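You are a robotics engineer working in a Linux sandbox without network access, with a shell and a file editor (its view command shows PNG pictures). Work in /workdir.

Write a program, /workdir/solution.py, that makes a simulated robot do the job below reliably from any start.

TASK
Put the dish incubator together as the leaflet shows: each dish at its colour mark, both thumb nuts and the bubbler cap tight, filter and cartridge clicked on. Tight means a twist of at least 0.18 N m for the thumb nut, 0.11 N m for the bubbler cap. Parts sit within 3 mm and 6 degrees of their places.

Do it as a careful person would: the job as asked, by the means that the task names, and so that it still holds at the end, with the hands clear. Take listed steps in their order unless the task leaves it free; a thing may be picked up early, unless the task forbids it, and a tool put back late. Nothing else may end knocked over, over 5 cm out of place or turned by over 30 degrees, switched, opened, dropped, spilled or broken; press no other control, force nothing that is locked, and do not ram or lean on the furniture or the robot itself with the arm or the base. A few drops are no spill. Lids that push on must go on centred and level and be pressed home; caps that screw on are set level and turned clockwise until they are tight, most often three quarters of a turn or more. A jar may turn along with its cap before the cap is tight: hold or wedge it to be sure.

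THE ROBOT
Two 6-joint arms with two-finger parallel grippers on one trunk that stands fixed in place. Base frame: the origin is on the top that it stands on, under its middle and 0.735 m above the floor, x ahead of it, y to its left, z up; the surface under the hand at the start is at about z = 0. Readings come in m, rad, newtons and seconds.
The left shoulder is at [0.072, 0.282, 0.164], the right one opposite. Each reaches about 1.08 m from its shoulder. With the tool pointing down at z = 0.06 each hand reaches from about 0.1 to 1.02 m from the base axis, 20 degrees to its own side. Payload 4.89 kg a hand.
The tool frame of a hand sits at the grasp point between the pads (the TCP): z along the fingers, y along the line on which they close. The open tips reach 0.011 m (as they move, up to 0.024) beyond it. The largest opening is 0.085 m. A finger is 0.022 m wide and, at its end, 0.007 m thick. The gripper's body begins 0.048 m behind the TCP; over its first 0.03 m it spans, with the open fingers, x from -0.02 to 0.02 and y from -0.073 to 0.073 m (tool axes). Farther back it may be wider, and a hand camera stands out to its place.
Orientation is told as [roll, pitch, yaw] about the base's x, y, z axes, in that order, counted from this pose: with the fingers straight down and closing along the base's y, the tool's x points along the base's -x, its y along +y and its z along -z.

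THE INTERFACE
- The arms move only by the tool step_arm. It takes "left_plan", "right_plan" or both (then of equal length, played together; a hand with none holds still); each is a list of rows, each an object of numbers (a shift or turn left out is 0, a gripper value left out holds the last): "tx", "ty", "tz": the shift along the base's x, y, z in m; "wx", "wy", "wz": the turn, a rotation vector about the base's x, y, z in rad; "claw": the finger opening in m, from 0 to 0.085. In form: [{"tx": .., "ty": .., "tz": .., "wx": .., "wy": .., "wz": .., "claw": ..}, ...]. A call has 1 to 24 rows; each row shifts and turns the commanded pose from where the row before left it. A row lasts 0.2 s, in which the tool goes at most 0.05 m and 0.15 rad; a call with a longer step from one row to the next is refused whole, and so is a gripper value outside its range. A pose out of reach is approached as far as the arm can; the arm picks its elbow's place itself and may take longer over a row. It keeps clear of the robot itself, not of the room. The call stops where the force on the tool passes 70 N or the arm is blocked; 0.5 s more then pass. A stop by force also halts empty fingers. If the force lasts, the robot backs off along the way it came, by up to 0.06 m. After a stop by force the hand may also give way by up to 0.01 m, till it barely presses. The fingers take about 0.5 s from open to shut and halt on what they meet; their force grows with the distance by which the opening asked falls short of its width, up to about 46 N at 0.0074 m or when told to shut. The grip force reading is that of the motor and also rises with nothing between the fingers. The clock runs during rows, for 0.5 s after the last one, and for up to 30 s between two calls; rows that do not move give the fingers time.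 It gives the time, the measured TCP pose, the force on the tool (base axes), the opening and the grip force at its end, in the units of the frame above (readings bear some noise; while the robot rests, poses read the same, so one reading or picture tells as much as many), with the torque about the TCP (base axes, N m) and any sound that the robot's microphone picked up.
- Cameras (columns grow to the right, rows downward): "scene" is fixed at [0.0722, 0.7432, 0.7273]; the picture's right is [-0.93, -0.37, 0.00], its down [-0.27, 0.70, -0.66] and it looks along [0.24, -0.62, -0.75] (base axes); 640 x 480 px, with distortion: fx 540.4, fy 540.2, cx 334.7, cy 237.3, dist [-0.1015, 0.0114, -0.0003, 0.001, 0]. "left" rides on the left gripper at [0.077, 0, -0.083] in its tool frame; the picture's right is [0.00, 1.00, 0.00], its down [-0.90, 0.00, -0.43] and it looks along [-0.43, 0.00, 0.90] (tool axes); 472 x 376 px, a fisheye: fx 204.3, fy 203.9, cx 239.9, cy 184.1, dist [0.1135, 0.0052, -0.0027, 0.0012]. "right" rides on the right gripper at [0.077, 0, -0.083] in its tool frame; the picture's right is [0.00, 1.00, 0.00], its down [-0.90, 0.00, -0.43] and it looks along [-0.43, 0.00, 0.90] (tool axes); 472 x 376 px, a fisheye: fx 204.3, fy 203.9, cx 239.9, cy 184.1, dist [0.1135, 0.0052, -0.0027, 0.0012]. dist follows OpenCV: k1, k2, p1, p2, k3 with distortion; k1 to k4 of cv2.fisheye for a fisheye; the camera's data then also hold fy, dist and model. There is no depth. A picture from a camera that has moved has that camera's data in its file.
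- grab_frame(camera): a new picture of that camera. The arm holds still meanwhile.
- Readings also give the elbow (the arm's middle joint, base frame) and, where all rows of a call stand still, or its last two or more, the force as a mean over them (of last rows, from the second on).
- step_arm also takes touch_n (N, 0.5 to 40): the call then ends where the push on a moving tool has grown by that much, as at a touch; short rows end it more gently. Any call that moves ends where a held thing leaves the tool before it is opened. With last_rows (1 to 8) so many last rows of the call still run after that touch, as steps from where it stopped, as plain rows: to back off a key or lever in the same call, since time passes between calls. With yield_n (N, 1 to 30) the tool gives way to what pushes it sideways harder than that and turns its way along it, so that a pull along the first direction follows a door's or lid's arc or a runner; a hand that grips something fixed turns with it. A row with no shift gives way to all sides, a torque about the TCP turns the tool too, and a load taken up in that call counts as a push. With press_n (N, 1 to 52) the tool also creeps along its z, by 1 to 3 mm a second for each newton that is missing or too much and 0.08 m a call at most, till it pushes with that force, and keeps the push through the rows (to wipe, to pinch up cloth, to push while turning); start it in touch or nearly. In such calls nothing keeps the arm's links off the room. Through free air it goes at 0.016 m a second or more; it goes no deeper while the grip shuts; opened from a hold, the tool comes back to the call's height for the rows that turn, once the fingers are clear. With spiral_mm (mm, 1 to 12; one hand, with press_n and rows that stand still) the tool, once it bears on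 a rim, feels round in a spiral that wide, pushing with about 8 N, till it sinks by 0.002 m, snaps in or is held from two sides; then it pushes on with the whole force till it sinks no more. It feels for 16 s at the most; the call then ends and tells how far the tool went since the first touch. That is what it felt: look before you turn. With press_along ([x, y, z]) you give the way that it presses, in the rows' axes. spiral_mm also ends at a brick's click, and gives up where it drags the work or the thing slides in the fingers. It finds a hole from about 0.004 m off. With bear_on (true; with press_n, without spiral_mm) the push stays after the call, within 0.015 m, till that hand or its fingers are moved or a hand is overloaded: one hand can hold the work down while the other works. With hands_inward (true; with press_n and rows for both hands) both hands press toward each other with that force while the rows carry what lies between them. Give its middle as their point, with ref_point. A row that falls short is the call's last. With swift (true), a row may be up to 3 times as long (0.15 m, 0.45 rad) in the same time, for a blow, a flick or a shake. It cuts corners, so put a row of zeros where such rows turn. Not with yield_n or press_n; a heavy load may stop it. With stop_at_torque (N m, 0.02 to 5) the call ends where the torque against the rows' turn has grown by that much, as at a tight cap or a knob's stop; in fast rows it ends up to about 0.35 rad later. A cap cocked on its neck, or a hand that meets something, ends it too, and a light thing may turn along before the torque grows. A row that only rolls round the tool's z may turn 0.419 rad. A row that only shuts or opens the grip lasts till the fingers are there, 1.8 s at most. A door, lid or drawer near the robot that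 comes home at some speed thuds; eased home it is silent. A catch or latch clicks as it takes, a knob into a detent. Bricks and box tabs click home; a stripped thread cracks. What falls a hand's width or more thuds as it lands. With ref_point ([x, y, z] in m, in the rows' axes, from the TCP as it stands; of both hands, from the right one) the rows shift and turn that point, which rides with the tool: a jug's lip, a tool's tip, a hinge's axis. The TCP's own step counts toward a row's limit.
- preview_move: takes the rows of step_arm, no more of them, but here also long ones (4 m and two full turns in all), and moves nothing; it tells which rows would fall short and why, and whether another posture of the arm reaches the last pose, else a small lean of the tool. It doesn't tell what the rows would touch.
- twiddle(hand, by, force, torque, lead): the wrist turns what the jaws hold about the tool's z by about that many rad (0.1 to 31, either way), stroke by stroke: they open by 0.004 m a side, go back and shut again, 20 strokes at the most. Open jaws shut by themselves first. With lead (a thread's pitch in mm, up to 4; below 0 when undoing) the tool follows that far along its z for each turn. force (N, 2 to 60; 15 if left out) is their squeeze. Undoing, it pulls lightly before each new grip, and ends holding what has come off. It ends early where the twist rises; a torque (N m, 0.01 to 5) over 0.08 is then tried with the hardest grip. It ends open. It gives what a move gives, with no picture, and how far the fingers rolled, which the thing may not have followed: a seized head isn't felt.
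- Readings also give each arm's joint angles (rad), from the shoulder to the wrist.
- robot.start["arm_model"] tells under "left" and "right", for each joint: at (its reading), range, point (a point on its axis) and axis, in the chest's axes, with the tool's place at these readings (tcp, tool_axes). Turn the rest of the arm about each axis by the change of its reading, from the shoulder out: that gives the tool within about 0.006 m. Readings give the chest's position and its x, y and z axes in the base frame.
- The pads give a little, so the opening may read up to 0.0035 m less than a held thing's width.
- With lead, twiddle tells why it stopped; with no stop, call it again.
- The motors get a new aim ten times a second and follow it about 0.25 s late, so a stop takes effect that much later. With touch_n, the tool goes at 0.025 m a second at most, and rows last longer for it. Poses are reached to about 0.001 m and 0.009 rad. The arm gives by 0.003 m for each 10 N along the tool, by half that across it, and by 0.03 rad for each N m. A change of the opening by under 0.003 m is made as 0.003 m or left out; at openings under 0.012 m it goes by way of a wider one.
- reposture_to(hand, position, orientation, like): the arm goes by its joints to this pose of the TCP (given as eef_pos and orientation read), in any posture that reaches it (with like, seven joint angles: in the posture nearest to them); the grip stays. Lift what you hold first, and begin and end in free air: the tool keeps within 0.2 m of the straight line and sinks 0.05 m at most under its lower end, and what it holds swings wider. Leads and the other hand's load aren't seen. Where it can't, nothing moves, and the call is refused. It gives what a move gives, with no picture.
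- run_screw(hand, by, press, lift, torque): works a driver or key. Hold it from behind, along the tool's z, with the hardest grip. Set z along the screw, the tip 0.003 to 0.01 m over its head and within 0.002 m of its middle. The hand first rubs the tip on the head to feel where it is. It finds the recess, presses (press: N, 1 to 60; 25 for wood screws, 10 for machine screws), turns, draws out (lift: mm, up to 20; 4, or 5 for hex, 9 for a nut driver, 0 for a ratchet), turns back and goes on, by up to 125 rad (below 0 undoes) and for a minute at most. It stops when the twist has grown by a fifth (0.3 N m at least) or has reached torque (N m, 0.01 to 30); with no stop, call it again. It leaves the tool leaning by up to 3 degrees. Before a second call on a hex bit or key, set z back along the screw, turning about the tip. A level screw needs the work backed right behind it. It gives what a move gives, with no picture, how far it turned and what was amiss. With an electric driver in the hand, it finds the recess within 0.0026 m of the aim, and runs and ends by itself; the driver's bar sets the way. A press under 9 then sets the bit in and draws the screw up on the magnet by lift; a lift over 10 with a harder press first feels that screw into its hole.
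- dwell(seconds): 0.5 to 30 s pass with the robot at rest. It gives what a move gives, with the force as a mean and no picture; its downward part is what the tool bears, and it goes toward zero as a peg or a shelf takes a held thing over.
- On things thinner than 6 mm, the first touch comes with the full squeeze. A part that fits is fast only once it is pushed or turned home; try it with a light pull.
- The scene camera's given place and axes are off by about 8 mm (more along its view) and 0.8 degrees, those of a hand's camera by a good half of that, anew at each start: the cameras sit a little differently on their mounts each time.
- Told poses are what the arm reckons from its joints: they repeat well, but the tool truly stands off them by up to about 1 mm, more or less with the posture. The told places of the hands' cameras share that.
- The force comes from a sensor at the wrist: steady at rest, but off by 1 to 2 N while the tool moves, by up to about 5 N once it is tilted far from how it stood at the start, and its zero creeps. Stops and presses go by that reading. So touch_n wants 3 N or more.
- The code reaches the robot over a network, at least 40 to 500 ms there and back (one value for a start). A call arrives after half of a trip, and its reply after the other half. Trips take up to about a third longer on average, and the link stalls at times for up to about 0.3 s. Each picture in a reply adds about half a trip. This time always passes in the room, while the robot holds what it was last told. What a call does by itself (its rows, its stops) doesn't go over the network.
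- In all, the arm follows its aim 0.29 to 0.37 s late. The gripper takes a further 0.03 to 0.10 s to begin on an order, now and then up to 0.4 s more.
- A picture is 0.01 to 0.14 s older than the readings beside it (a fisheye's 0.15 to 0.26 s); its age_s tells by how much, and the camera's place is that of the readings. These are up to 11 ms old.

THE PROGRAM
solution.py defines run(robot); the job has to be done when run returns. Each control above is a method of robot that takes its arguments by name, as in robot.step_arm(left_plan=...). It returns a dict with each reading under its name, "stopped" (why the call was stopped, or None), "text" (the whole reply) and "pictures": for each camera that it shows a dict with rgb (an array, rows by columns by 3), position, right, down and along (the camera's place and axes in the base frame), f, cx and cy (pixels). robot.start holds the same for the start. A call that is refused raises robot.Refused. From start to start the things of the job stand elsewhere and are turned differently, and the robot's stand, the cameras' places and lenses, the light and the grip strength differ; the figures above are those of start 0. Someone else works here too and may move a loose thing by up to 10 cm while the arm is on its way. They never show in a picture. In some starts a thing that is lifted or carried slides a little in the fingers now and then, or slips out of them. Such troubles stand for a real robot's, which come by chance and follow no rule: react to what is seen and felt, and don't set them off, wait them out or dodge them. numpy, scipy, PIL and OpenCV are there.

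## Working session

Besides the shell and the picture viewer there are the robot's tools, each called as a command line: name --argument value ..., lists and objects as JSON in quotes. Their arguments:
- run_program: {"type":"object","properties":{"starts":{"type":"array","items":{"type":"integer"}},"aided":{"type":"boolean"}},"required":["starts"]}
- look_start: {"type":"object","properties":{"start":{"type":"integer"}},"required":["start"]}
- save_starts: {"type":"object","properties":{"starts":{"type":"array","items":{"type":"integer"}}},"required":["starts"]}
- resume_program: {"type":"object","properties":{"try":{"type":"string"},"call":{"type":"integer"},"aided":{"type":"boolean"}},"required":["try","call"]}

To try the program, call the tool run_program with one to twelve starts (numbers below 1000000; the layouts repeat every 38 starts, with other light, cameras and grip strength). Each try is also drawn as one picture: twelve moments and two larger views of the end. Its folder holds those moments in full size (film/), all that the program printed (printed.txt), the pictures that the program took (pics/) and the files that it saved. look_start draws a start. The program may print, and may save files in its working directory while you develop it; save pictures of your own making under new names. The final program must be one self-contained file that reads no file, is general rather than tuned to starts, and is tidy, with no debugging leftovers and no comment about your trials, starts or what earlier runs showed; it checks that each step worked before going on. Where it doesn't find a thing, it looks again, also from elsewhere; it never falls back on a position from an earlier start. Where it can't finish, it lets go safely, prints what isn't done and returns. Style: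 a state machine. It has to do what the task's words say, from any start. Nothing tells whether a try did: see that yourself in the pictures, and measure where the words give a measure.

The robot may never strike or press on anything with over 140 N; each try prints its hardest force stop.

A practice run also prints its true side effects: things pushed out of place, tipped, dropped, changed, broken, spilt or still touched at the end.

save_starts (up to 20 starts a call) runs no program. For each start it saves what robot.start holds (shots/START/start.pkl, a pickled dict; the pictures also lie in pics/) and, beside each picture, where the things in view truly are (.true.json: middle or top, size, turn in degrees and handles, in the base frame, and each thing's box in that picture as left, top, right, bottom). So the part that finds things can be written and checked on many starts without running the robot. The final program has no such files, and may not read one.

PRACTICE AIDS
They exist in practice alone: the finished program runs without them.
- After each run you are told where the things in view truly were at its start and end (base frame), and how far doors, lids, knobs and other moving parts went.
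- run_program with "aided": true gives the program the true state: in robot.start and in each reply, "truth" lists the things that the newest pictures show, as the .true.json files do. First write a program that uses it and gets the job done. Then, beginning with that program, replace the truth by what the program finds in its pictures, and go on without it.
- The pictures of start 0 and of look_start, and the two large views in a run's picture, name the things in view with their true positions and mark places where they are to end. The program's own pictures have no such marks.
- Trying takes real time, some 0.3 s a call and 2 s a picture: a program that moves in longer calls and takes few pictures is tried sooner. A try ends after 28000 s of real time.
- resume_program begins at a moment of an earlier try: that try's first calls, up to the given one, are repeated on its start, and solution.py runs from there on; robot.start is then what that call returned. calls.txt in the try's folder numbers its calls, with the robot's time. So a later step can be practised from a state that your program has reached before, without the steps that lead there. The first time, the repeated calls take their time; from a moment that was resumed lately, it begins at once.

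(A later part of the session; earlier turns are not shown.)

```bash
cd /workdir && cat src/p7_job.py
```

```text
# ---------------------------------------------------------------- the job

MOST_TROUBLES = 12
MOST_SLIDE = 16 * MM
LOOK_TURNS = np.array([0, 40, -40, 80, -80, 120, -120]) * DEG
TAPS = np.vstack([radius * MM * circle(count) for radius, count in [(0, 1), (1.5, 6), (0.6, 2), (3, 7), (0.6, 3)]])
LOOKOUTS = list(itertools.product((60, 190, -70, -170), (0, -200, 200, -380, 380, -540, 540)))


@dataclass(eq=False)
class Step:
    """One picture of the leaflet. Sizes are in mm, on the incubator.

    The part comes to rest loose above its final height, and is then screwed down (pitch, twist),
    clicked on, or left as it is. On its way to that rest it meets what guides it at the height
    entry, and rim is the lowest height at which it can stick. The carrier is the step that it rests
    on, and covered are the steps that cannot be put right after it.
    """

    part: Part
    place: tuple
    height: float = 0
    loose: float = 0
    entry: float = 0
    rim: float = 0
    yaw: float = 0
    carrier: "Step" = None
    covered: tuple = ()
    pitch: float = 0
    twist: float = 0
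    item: Item = None
    turns: float = 0
    done: bool = False

    @property
    def guided(self):
        """Whether the part goes on a stud, a nipple or into a socket, which sets its place."""
        return self.entry > 5

    def sunk(self):
        """How far the part has been screwed down."""
        return min(self.turns * self.pitch, self.loose) * MM

    def nominal(self, world):
        return world.on_base(self.place, self.height * MM, self.yaw)

    def final(self, world):
        """Where the part belongs, given where the part under it has come to stand."""
        goal = self.nominal(world)
        if self.carrier:
            goal = self.carrier.item.pose @ inverse(self.carrier.nominal(world)) @ goal
        return goal

    def rest(self, world):
        return shifted(self.final(world), self.loose * MM * Z)


def leaflet_steps(marks):
    plates = {place[1]: Step(PLATE, place, entry=4, rim=8, yaw=90 * DEG) for place in PLATE_PLACES}
    dishes = [Step(DISHES[colour], (np.sign(x) * WELL_OFFSET, y), WELL_FLOOR, entry=4, rim=4, carrier=plates[y])
              for colour, (x, y) in marks.items()]
    cover = Step(COVER, (0, 50), entry=18, rim=16, covered=(*plates.values(), *dishes))
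    nuts = [Step(NUT, place, 38, loose=6, entry=10, rim=9, pitch=1, twist=0.3) for place in STUD_PLACES]
    bottle = Step(BOTTLE, SOCKET_PLACE, entry=18, rim=16)
    cap = Step(CAP, SOCKET_PLACE, 20, loose=9, entry=39, rim=4, carrier=bottle, pitch=3, twist=0.22)
    return [*cover.covered, cover, *nuts, bottle, cap,
            Step(FILTER, SOCKET_PLACE, 73, loose=1, entry=8, rim=8, carrier=cap),
            Step(CARTRIDGE, NIPPLE_PLACE, loose=5, entry=6, rim=6)]


class Job:
    """The state machine. Each state is a method that returns the next one."""

    def __init__(self, robot):
        self.link = Link(robot)
        self.arms = [Arm(self.link, side) for side in ("left", "right")]
        self.world = World(self.arms)
        self.eyes = Eyes(self.world)
        self.arm, self.steps, self.step, self.grasp = self.arms[0], [], None, None
        self.holding, self.last_seen, self.in_doubt = False, {}, ()
        self.troubles = collections.Counter()

    def run(self):
        state = self.survey
        while state:
            try:
                state = state()
            except Trouble as trouble:
                print(f"{self.step.part.name if self.step else 'survey'}: {trouble}")
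                self.troubles[self.step] += 1
                state = self.recover if self.troubles[self.step] < MOST_TROUBLES else self.give_up

    # ------------------------------------------------------------ moves shared by the states

    def park(self, arm):
        if length((arm.pose - arm.rest)[:3, 3]) < 10 * MM:
            return
        if self.world.base is None:
            above = shifted(arm.pose, max(0, 0.42 - arm.pose[2, 3]) * Z)
            arm.follow(line(arm.pose, above) + arm.sweep(above, arm.rest))
        else:
            arm.follow(self.way(arm, arm.rest, arm.opening))

    def way(self, arm, goal, opening, load=None):
        way = next(filter(None, self.world.routes(arm, goal, opening, load)), None)
        if not way:
            raise Trouble(f"there is no free way for the {arm.side} hand")
        return way

    def travel(self, arm, way, opening=None):
        """Take this arm along a free way, with the other one out of the way."""
        self.park(self.world.other(arm))
        self.arm = arm
        if opening:
            arm.set_fingers(min(opening, arm.opening))
        arm.follow(way)
        if opening:
            arm.set_fingers(opening)

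    def hover(self, arm, stance):
        above = shifted(stance.tool, HOVER * Z)
        self.travel(arm, self.way(arm, above, min(stance.opening, arm.opening)), stance.opening)

    def go_over(self, arm, point, yaws, heights, asides=(0,)):
        """Bring the arm's camera over a point. Returns whether that could be done."""
        way = self.world.vantage(arm, point, yaws, heights, asides)
        if way:
            self.park(self.world.other(arm))
        if not way or not arm.reaches(way):
            return False
        self.travel(arm, way, WIDE_OPEN)
        return True

    def look_at(self, point, heights, side=0):
        """Look at a point from above with whichever arm can, from another side at each new try."""
        arms = sorted(self.arms, key=lambda arm: (arm is not self.arm) * 0.15 + length(arm.shoulder - point))
        for aside, arm in itertools.product((0, 0.07, 0.14), arms):
            yaws = arm.pan(rigid(point, DOWN)) + np.roll(LOOK_TURNS, -self.troubles[self.step] - side)
            if self.go_over(arm, point, yaws, heights, {aside, -aside}):
                return self.eyes.look(arm)
        return None

    def arms_in_turn(self):
        return [self.arm, self.world.other(self.arm)]

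    def can_do(self, grasp):
        """Whether there is a way to the grasp's stances, and the arm can follow it."""
        arm, world, pick, slack = grasp.arm, self.world, grasp.pick, SLACK * grasp.aside
        there = [arm.pose] if self.holding else world.route(arm, arm.pose, pick.tool, pick.opening, slack=slack)
        if there:
            self.park(world.other(arm))
        grasp.in_reach = bool(there) and arm.reaches(there)
        onward = grasp.in_reach and world.route(arm, there[-1], grasp.place.tool, grasp.handle.width, grasp, slack)
        return bool(onward) and arm.reaches(there + onward)

    def let_go(self):
        grasp = self.grasp
        grasp.item.pose = grasp.arm.pose @ grasp.hold
        grasp.item.seen_in(None)
        grasp.arm.ease_off()
        grasp.arm.set_fingers(grasp.place.opening)
        self.holding = False
        grasp.arm.rise()

    def stand_over(self, item):
        """Bring a hand, upright, over a seated item."""
        for arm in self.arms_in_turn():
            self.grasp = Grasp(arm, item, item.part.handle, item.part.handle.hold())
            self.grasp.pick = self.world.best_stance(self.grasp, item.pose)
            if self.grasp.pick:
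                return self.hover(arm, self.grasp.pick)
        raise Trouble("neither hand can stand over it")

    def take_again(self):
        """Come down round the step's seated item. Returns the tool's pose there."""
        if not np.allclose(self.arm.pose, shifted(self.grasp.pick.tool, HOVER * Z), atol=0.015):
            self.stand_over(self.step.item)
        grasp = self.grasp
        tool = grasp.item.part.likest(grasp.item.pose, grasp.pick.tool @ grasp.hold) @ inverse(grasp.hold)
        self.arm.move(shifted(tool, 0.75 * HOVER * Z))
        self.arm.lower(tool)
        return tool

    def leave(self, tool):
        """Open the fingers, and go back to where the hand stood over this pose."""
        arm = self.arm
        arm.ease_off()
        arm.set_fingers(self.grasp.pick.opening)
        arm.rise()
        arm.follow(arm.sweep(arm.pose, shifted(tool, HOVER * Z), elbow_room=0))

    def tries(self):
        """Try to get the held item in, at its place and round it. Yields how high it stands each time."""
        step, arm, tool = self.step, self.grasp.arm, self.grasp.place.tool
        for offset in TAPS:
            arm.move(shifted(tool, offset + (arm.pose - tool)[2, 3] * Z))
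            if not arm.feel(shifted(tool, offset - 5 * MM * Z)):
                raise Trouble("nothing bears it at its place")
            yield (arm.pose - tool)[2, 3]
            for options in [{}, {"spiral_mm": 3 if offset.any() else 5}] * step.guided:
                arm.press(9, 4, **options)
                yield (arm.pose - tool)[2, 3]
            arm.ease_off()
            arm.rise((step.rim + 3) * MM)

    def sits_right(self, step, view):
        """Whether the view shows the step's item in its place; if so, its pose is corrected."""
        item, before = step.item, step.item.pose
        if not view or not self.eyes.settle(item, view, on_the_flat(3 * MM, 5 * DEG)):
            return False
        shift, swing = item.part.apart(item.pose, shifted(step.rest(self.world), -step.sunk() * Z))
        right = shift < (4.5 if step.guided else 2.3) * MM and swing < (8 if step.guided else 4) * DEG
        item.pose = before if not right else midway(before, item.pose) if step.guided or step.done else item.pose
        return right

    def undo(self, step):
        """Count the step's item as loose again, and so what rests on it."""
        for each in self.steps:
            if each.item and step in (each, each.carrier):
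                each.item.seated = False
                each.item, each.done = None, False

    def forget(self, item):
        self.last_seen[item.part] = item.key
        self.world.items = [each for each in self.world.items if each is not item]

    # ------------------------------------------------------------ states

    def survey(self):
        """Find the incubator, learn the cameras' errors on it, and list the parts."""
        world, eyes = self.world, self.eyes
        for arm in self.arms:
            self.park(arm)
        views = [arm.picture(world.other(arm)) for arm in self.arms]
        world.base = world.bench = eyes.find_base(views)
        if world.base is None:
            raise Trouble("the incubator is not in sight")
        wide = []
        for arm in self.arms:
            facing = heading(world.base)
            if self.go_over(arm, world.on_base((60, -200 * arm.mirror))[:3, 3], facing + LOOK_TURNS / 2, (0.3, 0.36)):
                wide.append(arm.picture(world.other(arm)))
            near = [arm.picture(world.other(arm)) for side in np.array([-55, 20, 95]) * DEG * arm.mirror
                    if self.go_over(arm, carry(world.base, MAT.centre), facing + side + LOOK_TURNS / 3, (0.14, 0.18))]
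            if len(near) < 2 or not eyes.calibrate(near):
                raise Trouble(f"the {arm.side} camera did not get a clear look at the incubator")
        for view in views + wide:
            view.recalibrate()
        eyes.find_board(wide + views)
        eyes.find_leaflet(wide + views)
        eyes.search(wide)
        self.steps = leaflet_steps(eyes.marks)
        return self.choose

    def choose(self):
        """Take up the first step that is not done."""
        step = next((step for step in self.steps if not step.done), None)
        if step is None:
            return self.finish
        if step is not self.step:
            self.step, self.in_doubt = step, step.covered
        if step.item:
            return self.check
        return self.seek if step.part in self.world.missing() else self.inspect

    def seek(self):
        """Look round for the step's part, beginning where it was last seen."""
        part, world = self.step.part, self.world
        world.upset.add(part)
        points = [world.on_base(place)[:3, 3] for place in LOOKOUTS]
        if part in self.last_seen:
            points = sorted([self.last_seen[part], *points], key=lambda point: length(point - self.last_seen[part]))
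        for point in points:
            if self.look_at(point, (0.22, 0.28, 0.34)) and part not in world.missing():
                break
        if world.loose(part):
            return self.inspect
        self.troubles[self.step] += 3
        raise Trouble("it was not found")

    def inspect(self):
        """Look at the part from straight above."""
        item = self.world.loose(self.step.part)[0]
        self.last_seen[item.part], earlier = item.key, item.view
        view = self.look_at(carry(item.pose, item.part.middle), (0.14, 0.17, 0.2))
        items = self.world.loose(item.part)
        if not items:
            raise Trouble("it is no longer where it was seen")
        if view and item in items:
            self.eyes.refine(item, view, earlier)
        return self.plan

    def plan(self):
        """Choose an item and a grasp: straight to its place, or else to a spot from which that works."""
        items, goal = self.world.loose(self.step.part), self.step.rest(self.world)
        self.grasp = next(filter(self.can_do, self.world.ways(items, goal, self.arms_in_turn())), None)
        if self.grasp is None:
            self.forget(items[0])
            raise Trouble("neither hand can take it")
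        return self.review if self.in_doubt and not self.grasp.aside else self.approach

    def review(self):
        """Look whether the parts that this step builds on are still in their places."""
        steps, self.in_doubt = self.in_doubt, ()
        for side in (0, 3, 4):
            view = self.look_at(np.mean([step.item.key for step in steps], axis=0), (0.17, 0.2, 0.24), side)
            steps = [step for step in steps if not self.sits_right(step, view)]
            if not steps:
                return self.choose
        for step in steps:
            self.undo(step)
        raise Trouble(f"the {steps[0].part.name} has left its place")

    def approach(self):
        """Stand over the item, look again, and aim at where it is now."""
        grasp, world = self.grasp, self.world
        arm, part, expected = grasp.arm, grasp.item.part, grasp.pick.tool @ grasp.hold
        self.last_seen[part], earlier = grasp.item.key, grasp.item.view
        self.hover(arm, grasp.pick)
        view = self.eyes.look(arm)
        item = min(world.loose(part), key=lambda item: part.apart(item.pose, expected)[0], default=None)
        if item is None or part.apart(item.pose, expected)[0] > (70 if part is BOTTLE else 20) * MM:
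            raise Trouble("it is no longer where it was seen")
        if not self.eyes.refine(item, view, earlier):
            self.forget(item)
            raise Trouble("it cannot be made out from above")
        grasp.item, (shift, swing) = item, part.apart(item.pose, expected)
        stance = world.stance(grasp, part.likest(item.pose, expected), slack=1.5 * MM)
        if shift > 15 * MM or swing > 20 * DEG or not stance:
            raise Trouble("it lies otherwise than it seemed")
        grasp.pick = stance
        return self.grip

    def grip(self):
        """Come down round the item and close the fingers on it."""
        grasp = self.grasp
        arm, item = grasp.arm, grasp.item
        arm.move(shifted(grasp.pick.tool, 0.75 * HOVER * Z))
        arm.set_fingers(grasp.pick.opening)
        try:
            arm.lower(grasp.pick.tool)
        except Trouble:
            self.world.bumps.append(grasp.pick.tool)
            raise
        arm.set_fingers(grasp.handle.shut)
        if not arm.holds(grasp.handle, 1.6 * MM):
            self.forget(item)
            raise Trouble("the fingers did not close on it")
        self.holding, self.link.sounds = True, ""
        return self.put_aside if grasp.aside else self.deliver

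    def deliver(self):
        """Carry the item over its place, and look at the place from there."""
        grasp, step, world = self.grasp, self.step, self.world
        arm, item = grasp.arm, grasp.item
        above = shifted(grasp.place.tool, (step.entry + 25) * MM * Z)
        self.travel(arm, self.way(arm, above, grasp.handle.width, grasp))
        item.pose = arm.pose @ grasp.hold
        view = self.eyes.look(arm, item)
        grasp.slid = 0 if step.guided else self.eyes.slide(item, view)
        if step.carrier:
            under, before = step.carrier.item, step.carrier.item.pose
            self.eyes.settle(under, view, on_the_flat(1 * MM, 1 * DEG), LEAST_MERIT)
            under.pose = midway(before, under.pose)
        tool = item.part.likest(step.rest(world), grasp.place.tool @ grasp.hold) @ inverse(grasp.hold)
        grasp.place.tool, moved = tool, length((tool - grasp.place.tool)[:2, 3])
        if moved > 15 * MM:
            raise Trouble("its place has moved")
        return self.seat

    def seat(self):
        """Lower the item by feel until it rests in its place, and let go.

        It may have slid in the fingers unseen, so a touch well under the highest one counts as well.
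        """
        grasp, step = self.grasp, self.step
        highest = step.rim * MM + grasp.slid
        grasp.arm.move(shifted(grasp.place.tool, (step.entry + 20) * MM * Z))
        for height in self.tries():
            highest = max(highest, height)
            if not grasp.arm.holds(grasp.handle):
                raise Trouble("it slipped out of the fingers")
            if height < min(highest - step.rim / 2 * MM, MOST_SLIDE):
                break
        else:
            raise Trouble("it does not go in")
        self.let_go()
        step.item, step.turns, grasp.item.seated = grasp.item, 0, True
        rest = step.rest(self.world)
        step.item.pose = shifted(rest, (step.item.pose - rest)[:3, 3] * (0.5, 0.5, 0))
        return self.check

    def put_aside(self):
        """Set the item down on the spot that its grasp names."""
        grasp = self.grasp
        arm, above = grasp.arm, shifted(grasp.place.tool, grasp.margin * Z)
        self.travel(arm, self.way(arm, above, grasp.handle.width, grasp))
        arm.feel(shifted(grasp.place.tool, -6 * MM * Z))
        self.let_go()
        return self.choose

    def check(self):
        """Look from above whether the item has come to rest in its place."""
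        step, item = self.step, self.step.item
        if step.loose or length(yaw_and_lean(self.arm.pose)[1]) > 20 * DEG:
            self.stand_over(item)
        views = (self.look_at(item.key, (0.2, 0.24), side) if side else self.eyes.look(self.arm) for side in (0, 3, 4))
        if not any(self.sits_right(step, view) for view in views):
            self.undo(step)
            raise Trouble("it does not sit right")
        step.done = not step.loose
        return self.choose if step.done else self.screw if step.pitch else self.click

    def screw(self):
        """Turn a nut or the cap clockwise until it takes the twist."""
        step, tool = self.step, self.take_again()
        arm, due, tight = self.arm, step.loose / step.pitch, False
        while not tight and step.turns < due + 3:
            arm.shift_to((step.item.pose @ inverse(self.grasp.hold))[:3, 3])
            reply = self.link.call("twiddle", hand=arm.side, by=3 * np.pi, torque=step.twist, lead=step.pitch)
            before, tight = step.sunk(), "torque asked" in str(reply["stopped"])
            step.turns += max(reply["fingers rolled"] / (2 * np.pi), 0.2)
            step.item.pose = shifted(step.item.pose, (before - step.sunk()) * Z)
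        self.leave(tool)
        if not tight:
            self.undo(step)
            raise Trouble("it did not get tight")
        step.done = True
        return self.choose

    def click(self):
        """Push the filter or the cartridge down, harder and harder, until it is heard to snap on."""
        step, tool = self.step, self.take_again()
        self.arm.set_fingers(step.part.handle.shut)
        for force in (20, 32, 43, 52):
            self.arm.press(force, 10)
            if "snap" in self.link.sounds:
                break
        self.leave(tool)
        if "snap" not in self.link.sounds:
            self.undo(step)
            raise Trouble("it did not click")
        step.item.pose = shifted(step.item.pose, -step.loose * MM * Z)
        step.done = True
        return self.choose

    def recover(self):
        """Get the hand empty and clear, so that the step can begin again."""
        arm, grasp = self.arm, self.grasp
        if not self.steps:
            return self.survey
        self.world.upset.add(self.step.part)
        carrier = self.step.carrier
        self.in_doubt = self.step.covered or ([carrier] if carrier and self.holding and not carrier.loose else ())
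        if self.holding and not arm.holds(grasp.handle):
            self.holding = False
            grasp.item.pose = arm.pose @ grasp.hold
            self.forget(grasp.item)
        if self.holding and np.allclose(arm.pose, grasp.pick.tool, atol=(0.05, 0.05, 0.05, 3 * MM)):
            grasp.place = grasp.pick
            self.world.bumps.append(grasp.pick.tool)
            self.let_go()
        if self.holding:
            grasp.item.pose = grasp.pick.tool @ grasp.hold
            if not any(map(self.can_do, self.world.asides(grasp.item, [grasp], None))):
                grasp.place = grasp.pick
            return self.put_aside
        if arm.opening < self.step.part.handle.width + 4 * MM:
            arm.set_fingers(self.step.part.handle.width + 10 * MM)
        if not self.world.is_free(arm, arm.pose, arm.opening):
            arm.rise()
        if arm.links(arm.pose)[2] < 0:
            self.park(arm)
        return self.choose

    def give_up(self):
        """Set down what the hand still holds, right where it is."""
        with contextlib.suppress(Trouble):
            if self.holding:
                self.arm.feel(shifted(self.arm.pose, -self.arm.pose[2, 3] * Z), step=3 * MM)
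                self.let_go()
        return self.finish

    def finish(self):
        """Take the hands clear and tell what is left undone."""
        for arm in self.arms_in_turn():
            with contextlib.suppress(Trouble):
                self.park(arm)
        undone = [step.part.name for step in self.steps if not step.done] if self.steps else ["everything"]
        print("Not done: " + ", ".join(undone) if undone else "All done.")


def run(robot):
    Job(robot).run()
```

```bash
cd /workdir && cat src/p6_eyes.py
```

```text
# ---------------------------------------------------------------- finding things

CAMERA_SIGMA = [4 * MM] * 3 + [0.7 * DEG] * 3 + [0.004, 0.006, 0.006]
SIGHT, NEAR = 0.55, 0.29
LEAST_MERIT = 0.38
MISTAKEN_FOR = {"water": ("mat",), "pink": ("glass", "red")}


def on_the_flat(shift, swing):
    """A fit's sigma for something that stands level at a known height."""
    return [shift, shift, 1e-5, 1e-5, 1e-5, swing]


def loosely(shift, rise, swing):
    """A fit's sigma for something that may be tipped."""
    return [shift, shift, rise, swing, swing, swing]


def leeway(part, guess):
    """The sigma and the reaches of a first, rough fit."""
    if part.sides == 2 and tilt(guess) > 15 * DEG:
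        return loosely(6 * MM, 4 * MM, 8 * DEG), (12, 8, 5, 3) if part is PLATE else (6, 3)
    return on_the_flat(5 * MM, 8 * DEG), (8, 4) if part is BOTTLE else (4,)


class Plan:
    """A picture laid flat on a level plane under the camera."""

    def __init__(self, view, height, cell, half_size):
        steps = np.arange(-half_size, half_size, cell)
        x, y = np.meshgrid(view.eye[0] + steps, view.eye[1] + steps, indexing="ij")
        self.view, self.cell, self.points = view, cell, np.dstack([x, y, np.full(x.shape, height)])
        self.pixels = view.project(self.points)
        self.colours, self.inside = view.colours(self.pixels), view.in_frame(self.pixels)

    def painted(self, paint, sheen=0.0):
        return self.inside & (likeness(paint, self.colours, sheen) > 0.5)

    def blobs(self, mask, least, most):
        """The pixels at the middles of patches whose largest inner circle has a radius in this range."""
        filled = np.zeros(mask.shape, np.uint8)
        outlines, _ = cv2.findContours(mask.astype(np.uint8), cv2.RETR_LIST, cv2.CHAIN_APPROX_NONE)
        for outline in outlines:
            if cv2.contourArea(outline) < (4 * most / self.cell) ** 2:
                cv2.drawContours(filled, [outline], 0, 1, cv2.FILLED)
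        depth = cv2.distanceTransform(filled, cv2.DIST_L2, 5) * self.cell
        count, labels = cv2.connectedComponents((depth > least).astype(np.uint8))
        patches = [np.nonzero(labels == label) for label in range(1, count)]
        return [self.pixels[patch].mean(0) for patch in patches if depth[patch].max() < most]

    def rings(self, radius):
        """The pixels at the middles of bright rings round a darker hole."""
        bright, size = self.colours.min(-1), round(radius / self.cell)
        kernel = cv2.circle(np.zeros((2 * size + 1,) * 2, np.uint8), (size, size), size, 1)
        hole = cv2.blur(bright, (size, size))
        return self.blobs(cv2.erode(bright, kernel) > 1.12 * hole + 0.02, 0, radius)

    def windows(self, paint, radius):
        """The pixels at the middles of round gaps of about this radius in a paint."""
        count, labels = cv2.connectedComponents((~self.painted(paint)).astype(np.uint8))
        shares = np.bincount(labels.ravel()) * self.cell ** 2 / (np.pi * radius ** 2)
        return [self.pixels[labels == label].mean(0) for label in range(1, count) if 0.5 < shares[label] < 2.5]

    def unlike_the_ground(self, bench):
        """Where the picture is bluer than the table, and where it is paler than the board."""
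        below = self.view.at_height(self.pixels, BOARD_TOP)
        off_board = BOARD.distance(carry(inverse(bench), below)) > 3 * MM
        shade, board = self.colours[..., 0], (~off_board & self.painted("board")).astype(np.float32)
        window = (round(0.14 / self.cell),) * 2
        paler = shade * cv2.blur(board, window) > 1.16 * cv2.blur(shade * board, window)
        return off_board & self.painted("water"), ~off_board & self.painted("glass") & paler


def attitudes(part, tips):
    """Rotations in which a part may be found, tipped by these angles."""
    for tip in tips:
        yaws, spins = range(0, 360 // part.sides, 15) if part.sides else [0], [0]
        if 0 < tip < np.pi:
            yaws, spins = range(0, 360, 20), range(0, 180, 45) if part.sides == 2 else [0]
        yield from (turn(yaw * DEG * Z) @ turn(tip * X) @ turn(spin * DEG * Z) for yaw in yaws for spin in spins)


class Eyes:
    """Keeps the world in step with the pictures."""

    def __init__(self, world):
        self.world = world
        self.marks = {}

    def face(self):
        """The flat features on the incubator's top."""
        return [MAT, *(Solid(colour, (3, 18), -0.02, 0, place) for colour, place in self.marks.items())]

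    def landmarks(self):
        """What the incubator is known by, and the least quality of a true fit.

        The cover's walls blur the edges of the mat, so the dishes stand in for it once they are set.
        """
        world = self.world
        dishes = [item for item in world.items if item.seated and item.part in DISHES.values()]
        if len(dishes) < len(DISHES):
            return [*self.face(), *([RING] if self.marks else [])], 0.3
        lids = [dish.part.shown[0].moved(carry(inverse(world.base), dish.key)) for dish in dishes]
        return [*self.face()[1:], RING, *lids], 0.15

    def screens(self, without=None):
        """The solids that may hide something or be its backdrop."""
        world = self.world
        things = [(item.part.shown, item.pose) for item in world.items if item is not without]
        things += [([HOUSING, SOCKET, NIPPLE, *STUDS, MAT], world.base), ([HOLDER, BOARD], world.bench),
                   (LEAFLET.solids, world.leaflet)]
        return [(solid, pose) for solids, pose in things for solid in solids if solid.paint not in CLEAR_PAINTS]

    @staticmethod
    def base_guesses(view):
        """Poses at which a plan of the picture looks like the white housing with its dark mat."""
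        plan = Plan(view, BASE_TOP, 6 * MM, 0.75)
        seen = view.sees(plan.points.reshape(-1, 3)).reshape(plan.points.shape[:2])
        shades = np.where(seen, plan.colours.min(-1), 0.5).astype(np.float32)
        steps = np.arange(-30, 31) * plan.cell
        patch, guesses = np.array(list(itertools.product(steps, steps, [-0.01 * MM]))), []
        for yaw in np.arange(0, 360, 5) * DEG:
            local = patch @ turn(yaw * Z)
            outside = HOUSING.distance(local - MM * Z)
            shade = np.where(MAT.distance(local) <= 0, 0.15, np.where(outside <= 0, 1.0, 0.5))
            shade, mask = (image.reshape(61, 61).astype(np.float32) for image in (shade, outside < 20 * MM))
            match = np.nan_to_num(cv2.matchTemplate(shades, shade, cv2.TM_CCOEFF_NORMED, mask=mask), posinf=0)
            row, column = np.unravel_index(match.argmax(), match.shape)
            guesses.append((match.max(), rigid(plan.points[row + 30, column + 30], turn(yaw * Z))))
        return [pose for score, pose in sorted(guesses, key=lambda guess: -guess[0])[:3] if score > 0.55]

    def find_base(self, views, near=None):
        """Search the views for the incubator, anywhere or near a pose. Returns its pose, or None."""
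        best, (solids, best_quality) = None, self.landmarks()
        for view in views:
            for guess in self.base_guesses(view):
                if near is not None and not np.allclose(guess, near, atol=(0.7, 0.7, 0.7, 0.12)):
                    continue
                reach = max(3, 12 * MM * view.focal[0] / length(view.eye - guess[:3, 3]))
                pose, quality = fit(solids, guess, [view], on_the_flat(10 * MM, 5 * DEG), np.geomspace(reach, 1.5, 5))
                if quality > best_quality:
                    best, best_quality = pose, quality
        return best

    def read_marks(self, views):
        """Learn which colour stands at which mark. Returns whether all four were clear."""
        votes = np.zeros((4, 4))
        for view, (row, place) in itertools.product(views, enumerate(MARK_PLACES)):
            strip = carry(self.world.on_base(place), np.outer(spread(14 * MM, 4 * MM), Y))
            strip = strip[view.sees(strip, self.screens())]
            if len(strip):
                votes[row] += [view.paint_at(colour, strip).sum() for colour in COLOURS]
        order = max(itertools.permutations(range(4)), key=lambda order: votes[range(4), order].sum())
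        self.marks = {COLOURS[index]: place for index, place in zip(order, MARK_PLACES)}
        return (votes[range(4), order] > 0.6 * votes.sum(1) + 2).all()

    def calibrate(self, views):
        """Fit one camera's error, with the incubator's pose, to views from several sides."""
        world, camera, found = self.world, views[0].camera, self.find_base(views, self.world.base)
        if found is not None:
            world.base = world.bench = found
        for sigma, reaches in [(8 * MM, (12, 9, 6, 4, 3)), (3 * MM, (2.5, 2, 1.5))]:
            world.base, quality = fit(self.face(), world.base, views, on_the_flat(sigma, 2 * DEG) + CAMERA_SIGMA,
                                      reaches, self.screens())
            if not self.marks and not self.read_marks(views):
                self.marks = {}
        return quality > 0.45 and bool(self.marks) and length(camera.error[:3]) < 25 * MM

    def find_board(self, views):
        """Place the board, which the incubator stands on at first."""
        world = self.world
        pose, quality = fit([BOARD, HOLDER], world.base, views, on_the_flat(10 * MM, 2 * DEG),
                            screens=[(HOUSING, world.base)])
        world.bench = pose if quality > 0.3 else world.base

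    def find_leaflet(self, views):
        """Place the leaflet behind the board: where the views, laid on its plane, show the same print."""
        world, across, details = self.world, np.arange(-350, 351, 5) * MM, []
        sheet = carry(world.bench @ LEAFLET_POSE, list(itertools.product([0], across, np.arange(20, 280, 5) * MM)))
        for view in views:
            shade = cv2.blur(view.colours(view.project(sheet).reshape(len(across), -1, 2)).min(-1), (1, 3))
            shade[~view.sees(sheet).reshape(shade.shape)] = np.nan
            details.append(np.tanh(np.gradient(shade, axis=0) / 0.15))
        alike = sum(np.nansum(first * second, 1) for first, second in itertools.combinations(details, 2))
        printed = np.clip(alike, 0, np.median(alike[np.abs(across) < 0.12]))
        world.leaflet_shift = max(across[np.abs(across) < 0.12],
                                  key=lambda shift: printed[np.abs(across - shift) < 212 * MM].sum())

    def sightings(self, part, low, high):
        """Spots of two plans that may show one of the part's solids, and how it would be tipped."""
        tips = self.world.tips(part)
        if part is BOTTLE:
            neck, glass, water = part.shown
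            mouth = neck.moved(neck.centre + neck.half * Z)
            yield from ((mouth, pixel, tips[:1]) for pixel in high.rings(10 * MM))
            for solid, mask in zip((water, glass), low.unlike_the_ground(self.world.bench)):
                yield from ((solid, pixel, tips) for pixel in low.blobs(mask, 9 * MM, 35 * MM))
        if part is DISHES["yellow"]:
            yield from ((part.solids[1], pixel, tips[:1]) for pixel in low.windows("yellow", 11 * MM))
        if part in DISHES.values() and part in self.world.upset:
            bottom = part.underside[0]
            pixels = low.blobs(low.painted(bottom.paint, bottom.sheen), 12 * MM, 33 * MM)
            yield from ((bottom, pixel, tips[-1:]) for pixel in pixels)
        for solid in part.shown[:2 if part is CARTRIDGE else 1]:
            least = solid.half.min() if tips.any() else solid.half[0]
            if solid.paint in VIVID_PAINTS:
                pixels = low.blobs(low.painted(solid.paint), 0.6 * least, 1.3 * solid.half[0] + 10 * MM)
                yield from ((solid, pixel, self.world.slants(part)) for pixel in pixels)

    def explained(self, view, paint, pixel):
        """Whether a spot of this paint belongs to the robot, the leaflet or something known."""
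        world = self.world
        low, high = (view.at_height(pixel[None], height) for height in (0.01, 0.085))
        if length(low[0] - view.eye) > SIGHT or view.shows_robot_at(low[0]):
            return True
        alike = (paint, *MISTAKEN_FOR.get(paint, ())) if paint in VIVID_PAINTS else (*CLEAR_PAINTS, "white")
        things = [(item.part.solids, item.pose) for item in world.items]
        things += [([*self.face(), RING], world.base), ([HOLDER], world.bench)]
        screens = [(solid, pose) for solids, pose in things for solid in solids if solid.paint in alike]
        screens += [(SOCKET, world.base)] if paint == "black" else []
        tall = [(solid, pose) for thing, pose in world.surroundings() for solid in thing.solids]
        return not (view.sees(low, screens) & view.sees(high, tall))[0]

    def guesses(self, view, part, solid, pixel, tips):
        """Poses at which the part, resting on something, shows this solid at this pixel."""
        tops = self.world.tops()
        for rotation in attitudes(part, tips):
            rise = (rotation @ solid.centre)[2] - (part.skin @ rotation[2]).min()
            for height, face, pose in tops:
                point = view.at_height(pixel, height + rise)
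                if face.distance(carry(inverse(pose), point - (rise + MM) * Z)) <= 6 * MM:
                    yield rigid(point - rotation @ solid.centre, rotation)
                    if face is BOARD:
                        break

    def laid_level(self, part, pose):
        """The nearest pose in which the part rests on the level face under it."""
        axis, key = pose[:3, 2], part.shown[0].centre
        tip = min(self.world.tips(part), key=lambda tip: abs(tip - tilt(pose)))
        resting = np.sin(tip) * unit(axis * (1, 1, 0)) + np.cos(tip) * Z
        rotation = level_across(resting) if 0 < tip < np.pi else turn(shortest_turn(axis, resting)) @ pose[:3, :3]
        level = rigid(carry(pose, key) - rotation @ key, rotation)
        floor = self.world.floor(carry(pose, key)) + (TUBE_PLAY if part is CAP and tilt(level) < 45 * DEG else 0)
        return shifted(level, (floor - carry(level, part.skin)[:, 2].min()) * Z)

    def over_board(self, points, margin):
        offsets = carry(inverse(self.world.bench), points) - BOARD.centre
        return (np.abs(offsets) < BOARD.half + margin)[:, :2].all(1)

    def propped(self, part, pose):
        """The pose in which a flat-bottomed part rests here, perhaps with one end on the board."""
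        foot, level = part.solids[-1], turn(shortest_turn(pose[:3, 2], Z)) @ pose[:3, :3]
        rim = foot.sharp_edges()[:, :3] * (1, 1, 0) @ level.T
        floors = BOARD_TOP * self.over_board(rim + pose[:3, 3], 3 * MM)
        slope_x, slope_y, height = linprog(Z, -(rim + Z), -floors, bounds=(None, None)).x
        return rigid((*pose[:2, 3], height), turn((slope_y, -slope_x, 0)) @ level)

    def in_the_holder(self, part, pose):
        """Whether the part would lie where the holder is."""
        depth = -HOLDER.distance(carry(inverse(self.world.bench) @ pose, part.skin)).min()
        return depth > 7 * MM and (part is not CAP or tilt(pose) > 20 * DEG)

    @staticmethod
    def judge(part, pose, views, screens, sigma, reaches=(4, 3, 2, 1.5)):
        """Fit the part. Returns its pose and a merit that counts both its edges and its paints."""
        pose, quality = fit(part.looks(pose), pose, views, sigma, reaches, screens)
        seen, painted = appearance(part, pose, views[-1], screens)
        return pose, quality / (0.75 if part is BOTTLE else 1) * ramp(painted, 0.2, 0.7) * ramp(seen, 0.3, 0.6)

    def measure(self, part, pose, views, screens):
        """Fit the part at rest on the level or on the board's edge, or tipped where near views clearly say so."""
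        options, level = [], self.laid_level(part, pose)
        fallen = part in self.world.upset and not part.can_lie
        if distance_to(views[-1], part, pose) < NEAR + 0.05 * fallen:
            swing, doubt = (25 * DEG, 0.1 / len(views)) if part.can_lie else (8 * DEG, 0.13 if fallen else 0.25)
            pose, merit = self.judge(part, pose, views, screens, loosely(5 * MM, 3 * MM * len(views), swing))
            level = self.laid_level(part, pose)
            shift, swing = part.apart(pose, level)
            if shift > 4 * MM or swing > max(3 * DEG, 3 * MM / part.bound):
                sunk = max(0, -self.world.gaps(carry(pose, part.skin), self.world.obstacles()[:2]).min())
                sight = views[-1].eye - pose[:3, 3]
                options.append((shifted(pose, sunk * sight / sight[2]), merit - doubt))
        level, merit = self.judge(part, level, views, screens, on_the_flat(5 * MM, 15 * DEG))
        sunk = self.over_board(carry(level, part.skin), -4 * MM).any() and level[2, 3] < BOARD_TOP / 2
        options.append((level, merit - 0.15 * sunk))
        if not part.can_lie and tilt(self.propped(part, level)) > tilt(level) + 1 * DEG:
            for _ in range(2):
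                level, merit = self.judge(part, self.propped(part, level), views, screens, on_the_flat(5 * MM, 5 * DEG))
            options.append((level, merit))
        return max(options, key=lambda option: option[1])

    def identify(self, part, guesses, views, screens):
        """The best of these guesses, fitted, and its merit. Standing is likelier than lying."""
        screens = [screen for screen in screens if any(view.may_matter(screen, part, guesses[0]) for view in views)]
        count = 6 if part in (BOTTLE, PLATE) else 3
        rough = [self.judge(part, guess, views, screens, *leeway(part, guess))
                 for guess in guesses if not self.in_the_holder(part, guess)]
        rough = sorted((pair for pair in rough if pair[1] > LEAST_MERIT / 4), key=lambda pair: -pair[1])
        kinds = [[pose for pose, _ in rough if np.digitize(tilt(pose), (20 * DEG, UPTURNED)) == kind] for kind in range(3)]
        fine = [self.measure(part, pose, views, screens) for pose in kinds[0][:3] + kinds[1][:count] + kinds[2][:3]]
        return max(fine, key=lambda pair: pair[1] - 0.06 * abs(wrap(tilt(pair[0]), np.pi)), default=(guesses[0], 0.0))

    def search(self, views, leads=()):
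        """Add to the world those missing parts that the views show. leads are items just given up."""
        world, found = self.world, []
        for view in views if world.missing() else ():
            plans = [Plan(view, height, 1.5 * MM, min(0.42, 1.5 * view.eye[2])) for height in (0.025, 0.075)]
            trials = [(item.part, item.part.heart, view.project(item.key), [item.pose]) for item in leads]
            trials += [(part, solid.paint, pixel, list(self.guesses(view, part, solid, pixel, tips)))
                       for part in dict.fromkeys(world.missing())
                       for solid, pixel, tips in self.sightings(part, *plans)
                       if not self.explained(view, solid.paint, pixel)]
            found += [(*self.identify(part, guesses, [view], self.screens()), part, view, paint, pixel)
                      for part, paint, pixel, guesses in trials]
        for pose, merit, part, view, paint, pixel in sorted(found, key=lambda each: -each[1]):
            if merit > LEAST_MERIT and part in world.missing() and not self.explained(view, paint, pixel):
                world.items.append(Item(part, pose, view))

    def follow_base(self, view):
        """Fit the incubator anew where the view shows it well; what is on it moves along."""
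        world, (solids, least_quality) = self.world, self.landmarks()
        dishes = [dish.shown[0] for dish in DISHES.values() if MAT not in solids]
        screens = [screen for screen in self.screens() if screen[0] not in (HOUSING, MAT, *dishes)]
        outline = carry(world.base, np.vstack([solid.sharp_edges()[:, :3] + solid.centre for solid in solids]))
        if length(view.eye - world.base[:3, 3]) > NEAR or view.sees(outline, screens).mean() < 0.4:
            return
        pose, quality = fit(solids, world.base, [view], on_the_flat(2 * MM, 0.5 * DEG), (4, 3, 2, 1.5), screens)
        if quality < least_quality:
            pose = self.find_base([view], world.base)
        if pose is not None:
            for item in world.items:
                if item.seated:
                    item.pose = pose @ inverse(world.base) @ item.pose
            world.base = pose

    def follow_holder(self, view):
        """Correct the board's place by the holder on it, where the view shows that well."""
        world, screens = self.world, [screen for screen in self.screens() if screen[0] is not HOLDER]
        outline = carry(world.bench, HOLDER.sharp_edges()[:, :3] + HOLDER.centre)
        if length(view.eye - outline.mean(0)) < 0.24 and view.sees(outline, screens).mean() > 0.7:
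            pose, quality = fit([HOLDER], world.bench, [view], on_the_flat(3 * MM, 1e-5), screens=screens)
            if quality > 0.5:
                world.bench = pose

    def observe(self, view, held=None):
        """Check the loose items that this view shows from near, and look for those that are missing."""
        world, doubted = self.world, {}
        self.follow_base(view)
        self.follow_holder(view)
        for item in world.items:
            part, screens = item.part, self.screens(item)
            if item.seated or item is held or distance_to(view, part, item.pose) > NEAR:
                continue
            screens = [screen for screen in screens if view.may_matter(screen, part, item.pose)]
            seen, painted = appearance(part, item.pose, view, screens)
            pose, merit = self.judge(part, item.pose, [view], screens, on_the_flat(5 * MM, 10 * DEG))
            unsure = merit < LEAST_MERIT or item.distance > NEAR or length((pose - item.pose)[:3, 3]) > 3 * MM
            if (seen > 0.85 and unsure) or (seen > 0.6 and merit < LEAST_MERIT / 3):
                doubted[item] = painted > 0.4 and merit > LEAST_MERIT / 2
        world.items = [item for item in world.items if item not in doubted]
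        self.search([view], doubted)
        for item, likely in doubted.items():
            pixel = view.project(item.key)
            if likely and item.part in world.missing() and not self.explained(view, item.part.heart, pixel):
                world.items.append(item)

    def refine(self, item, view, earlier):
        """Fit an item to this view, together with an earlier near one if they agree. Returns whether it is made out."""
        part = item.part
        tips = [*self.world.tips(part), *[45 * DEG] * part.can_lie]
        pivots = [solid.centre for solid in (part.shown[::2] if part is BOTTLE else part.shown[:1])]
        guesses = [rigid(carry(item.pose, pivot) - rotation @ pivot, rotation)
                   for pivot, rotation in itertools.product(pivots, attitudes(part, tips))]
        if part in self.world.upset and not part.can_lie:
            guesses += self.guesses(view, part, part.shown[0], view.project(item.key), self.world.slants(part))
        near = earlier and distance_to(earlier, part, item.pose) < NEAR
        for views in ([earlier, view], [view]) if near else ([view],):
            pose, merit = self.identify(part, [item.pose, *guesses], views, self.screens(item))
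            if merit > LEAST_MERIT:
                item.pose = pose
                item.seen_in(view)
                return True
        return False

    def look(self, arm, held=None):
        """Take a picture and bring the world up to date with it."""
        view = arm.picture(self.world.other(arm))
        self.observe(view, held)
        return view

    def slide(self, item, view):
        """How far the held item has slid down in the fingers, at the least."""
        screens, sigma = self.screens(item), loosely(1.5 * MM, 3 * MM, 2 * DEG)
        fits = [self.judge(item.part, shifted(item.pose, -drop * MM * Z), [view], screens, sigma) for drop in (0, 4, 8)]
        pose, merit = max(fits, key=lambda pair: pair[1])
        return max(0, (item.pose - pose)[2, 3] - 2 * MM) if merit > LEAST_MERIT else 0

    def settle(self, item, view, sigma, least_merit=LEAST_MERIT / 2):
        """Fit a seated item anew, where the view shows it. Returns whether it does."""
        pose, merit = self.judge(item.part, item.pose, [view], self.screens(item), sigma)
        if merit > least_merit:
            item.pose = pose
        return merit > least_merit
```

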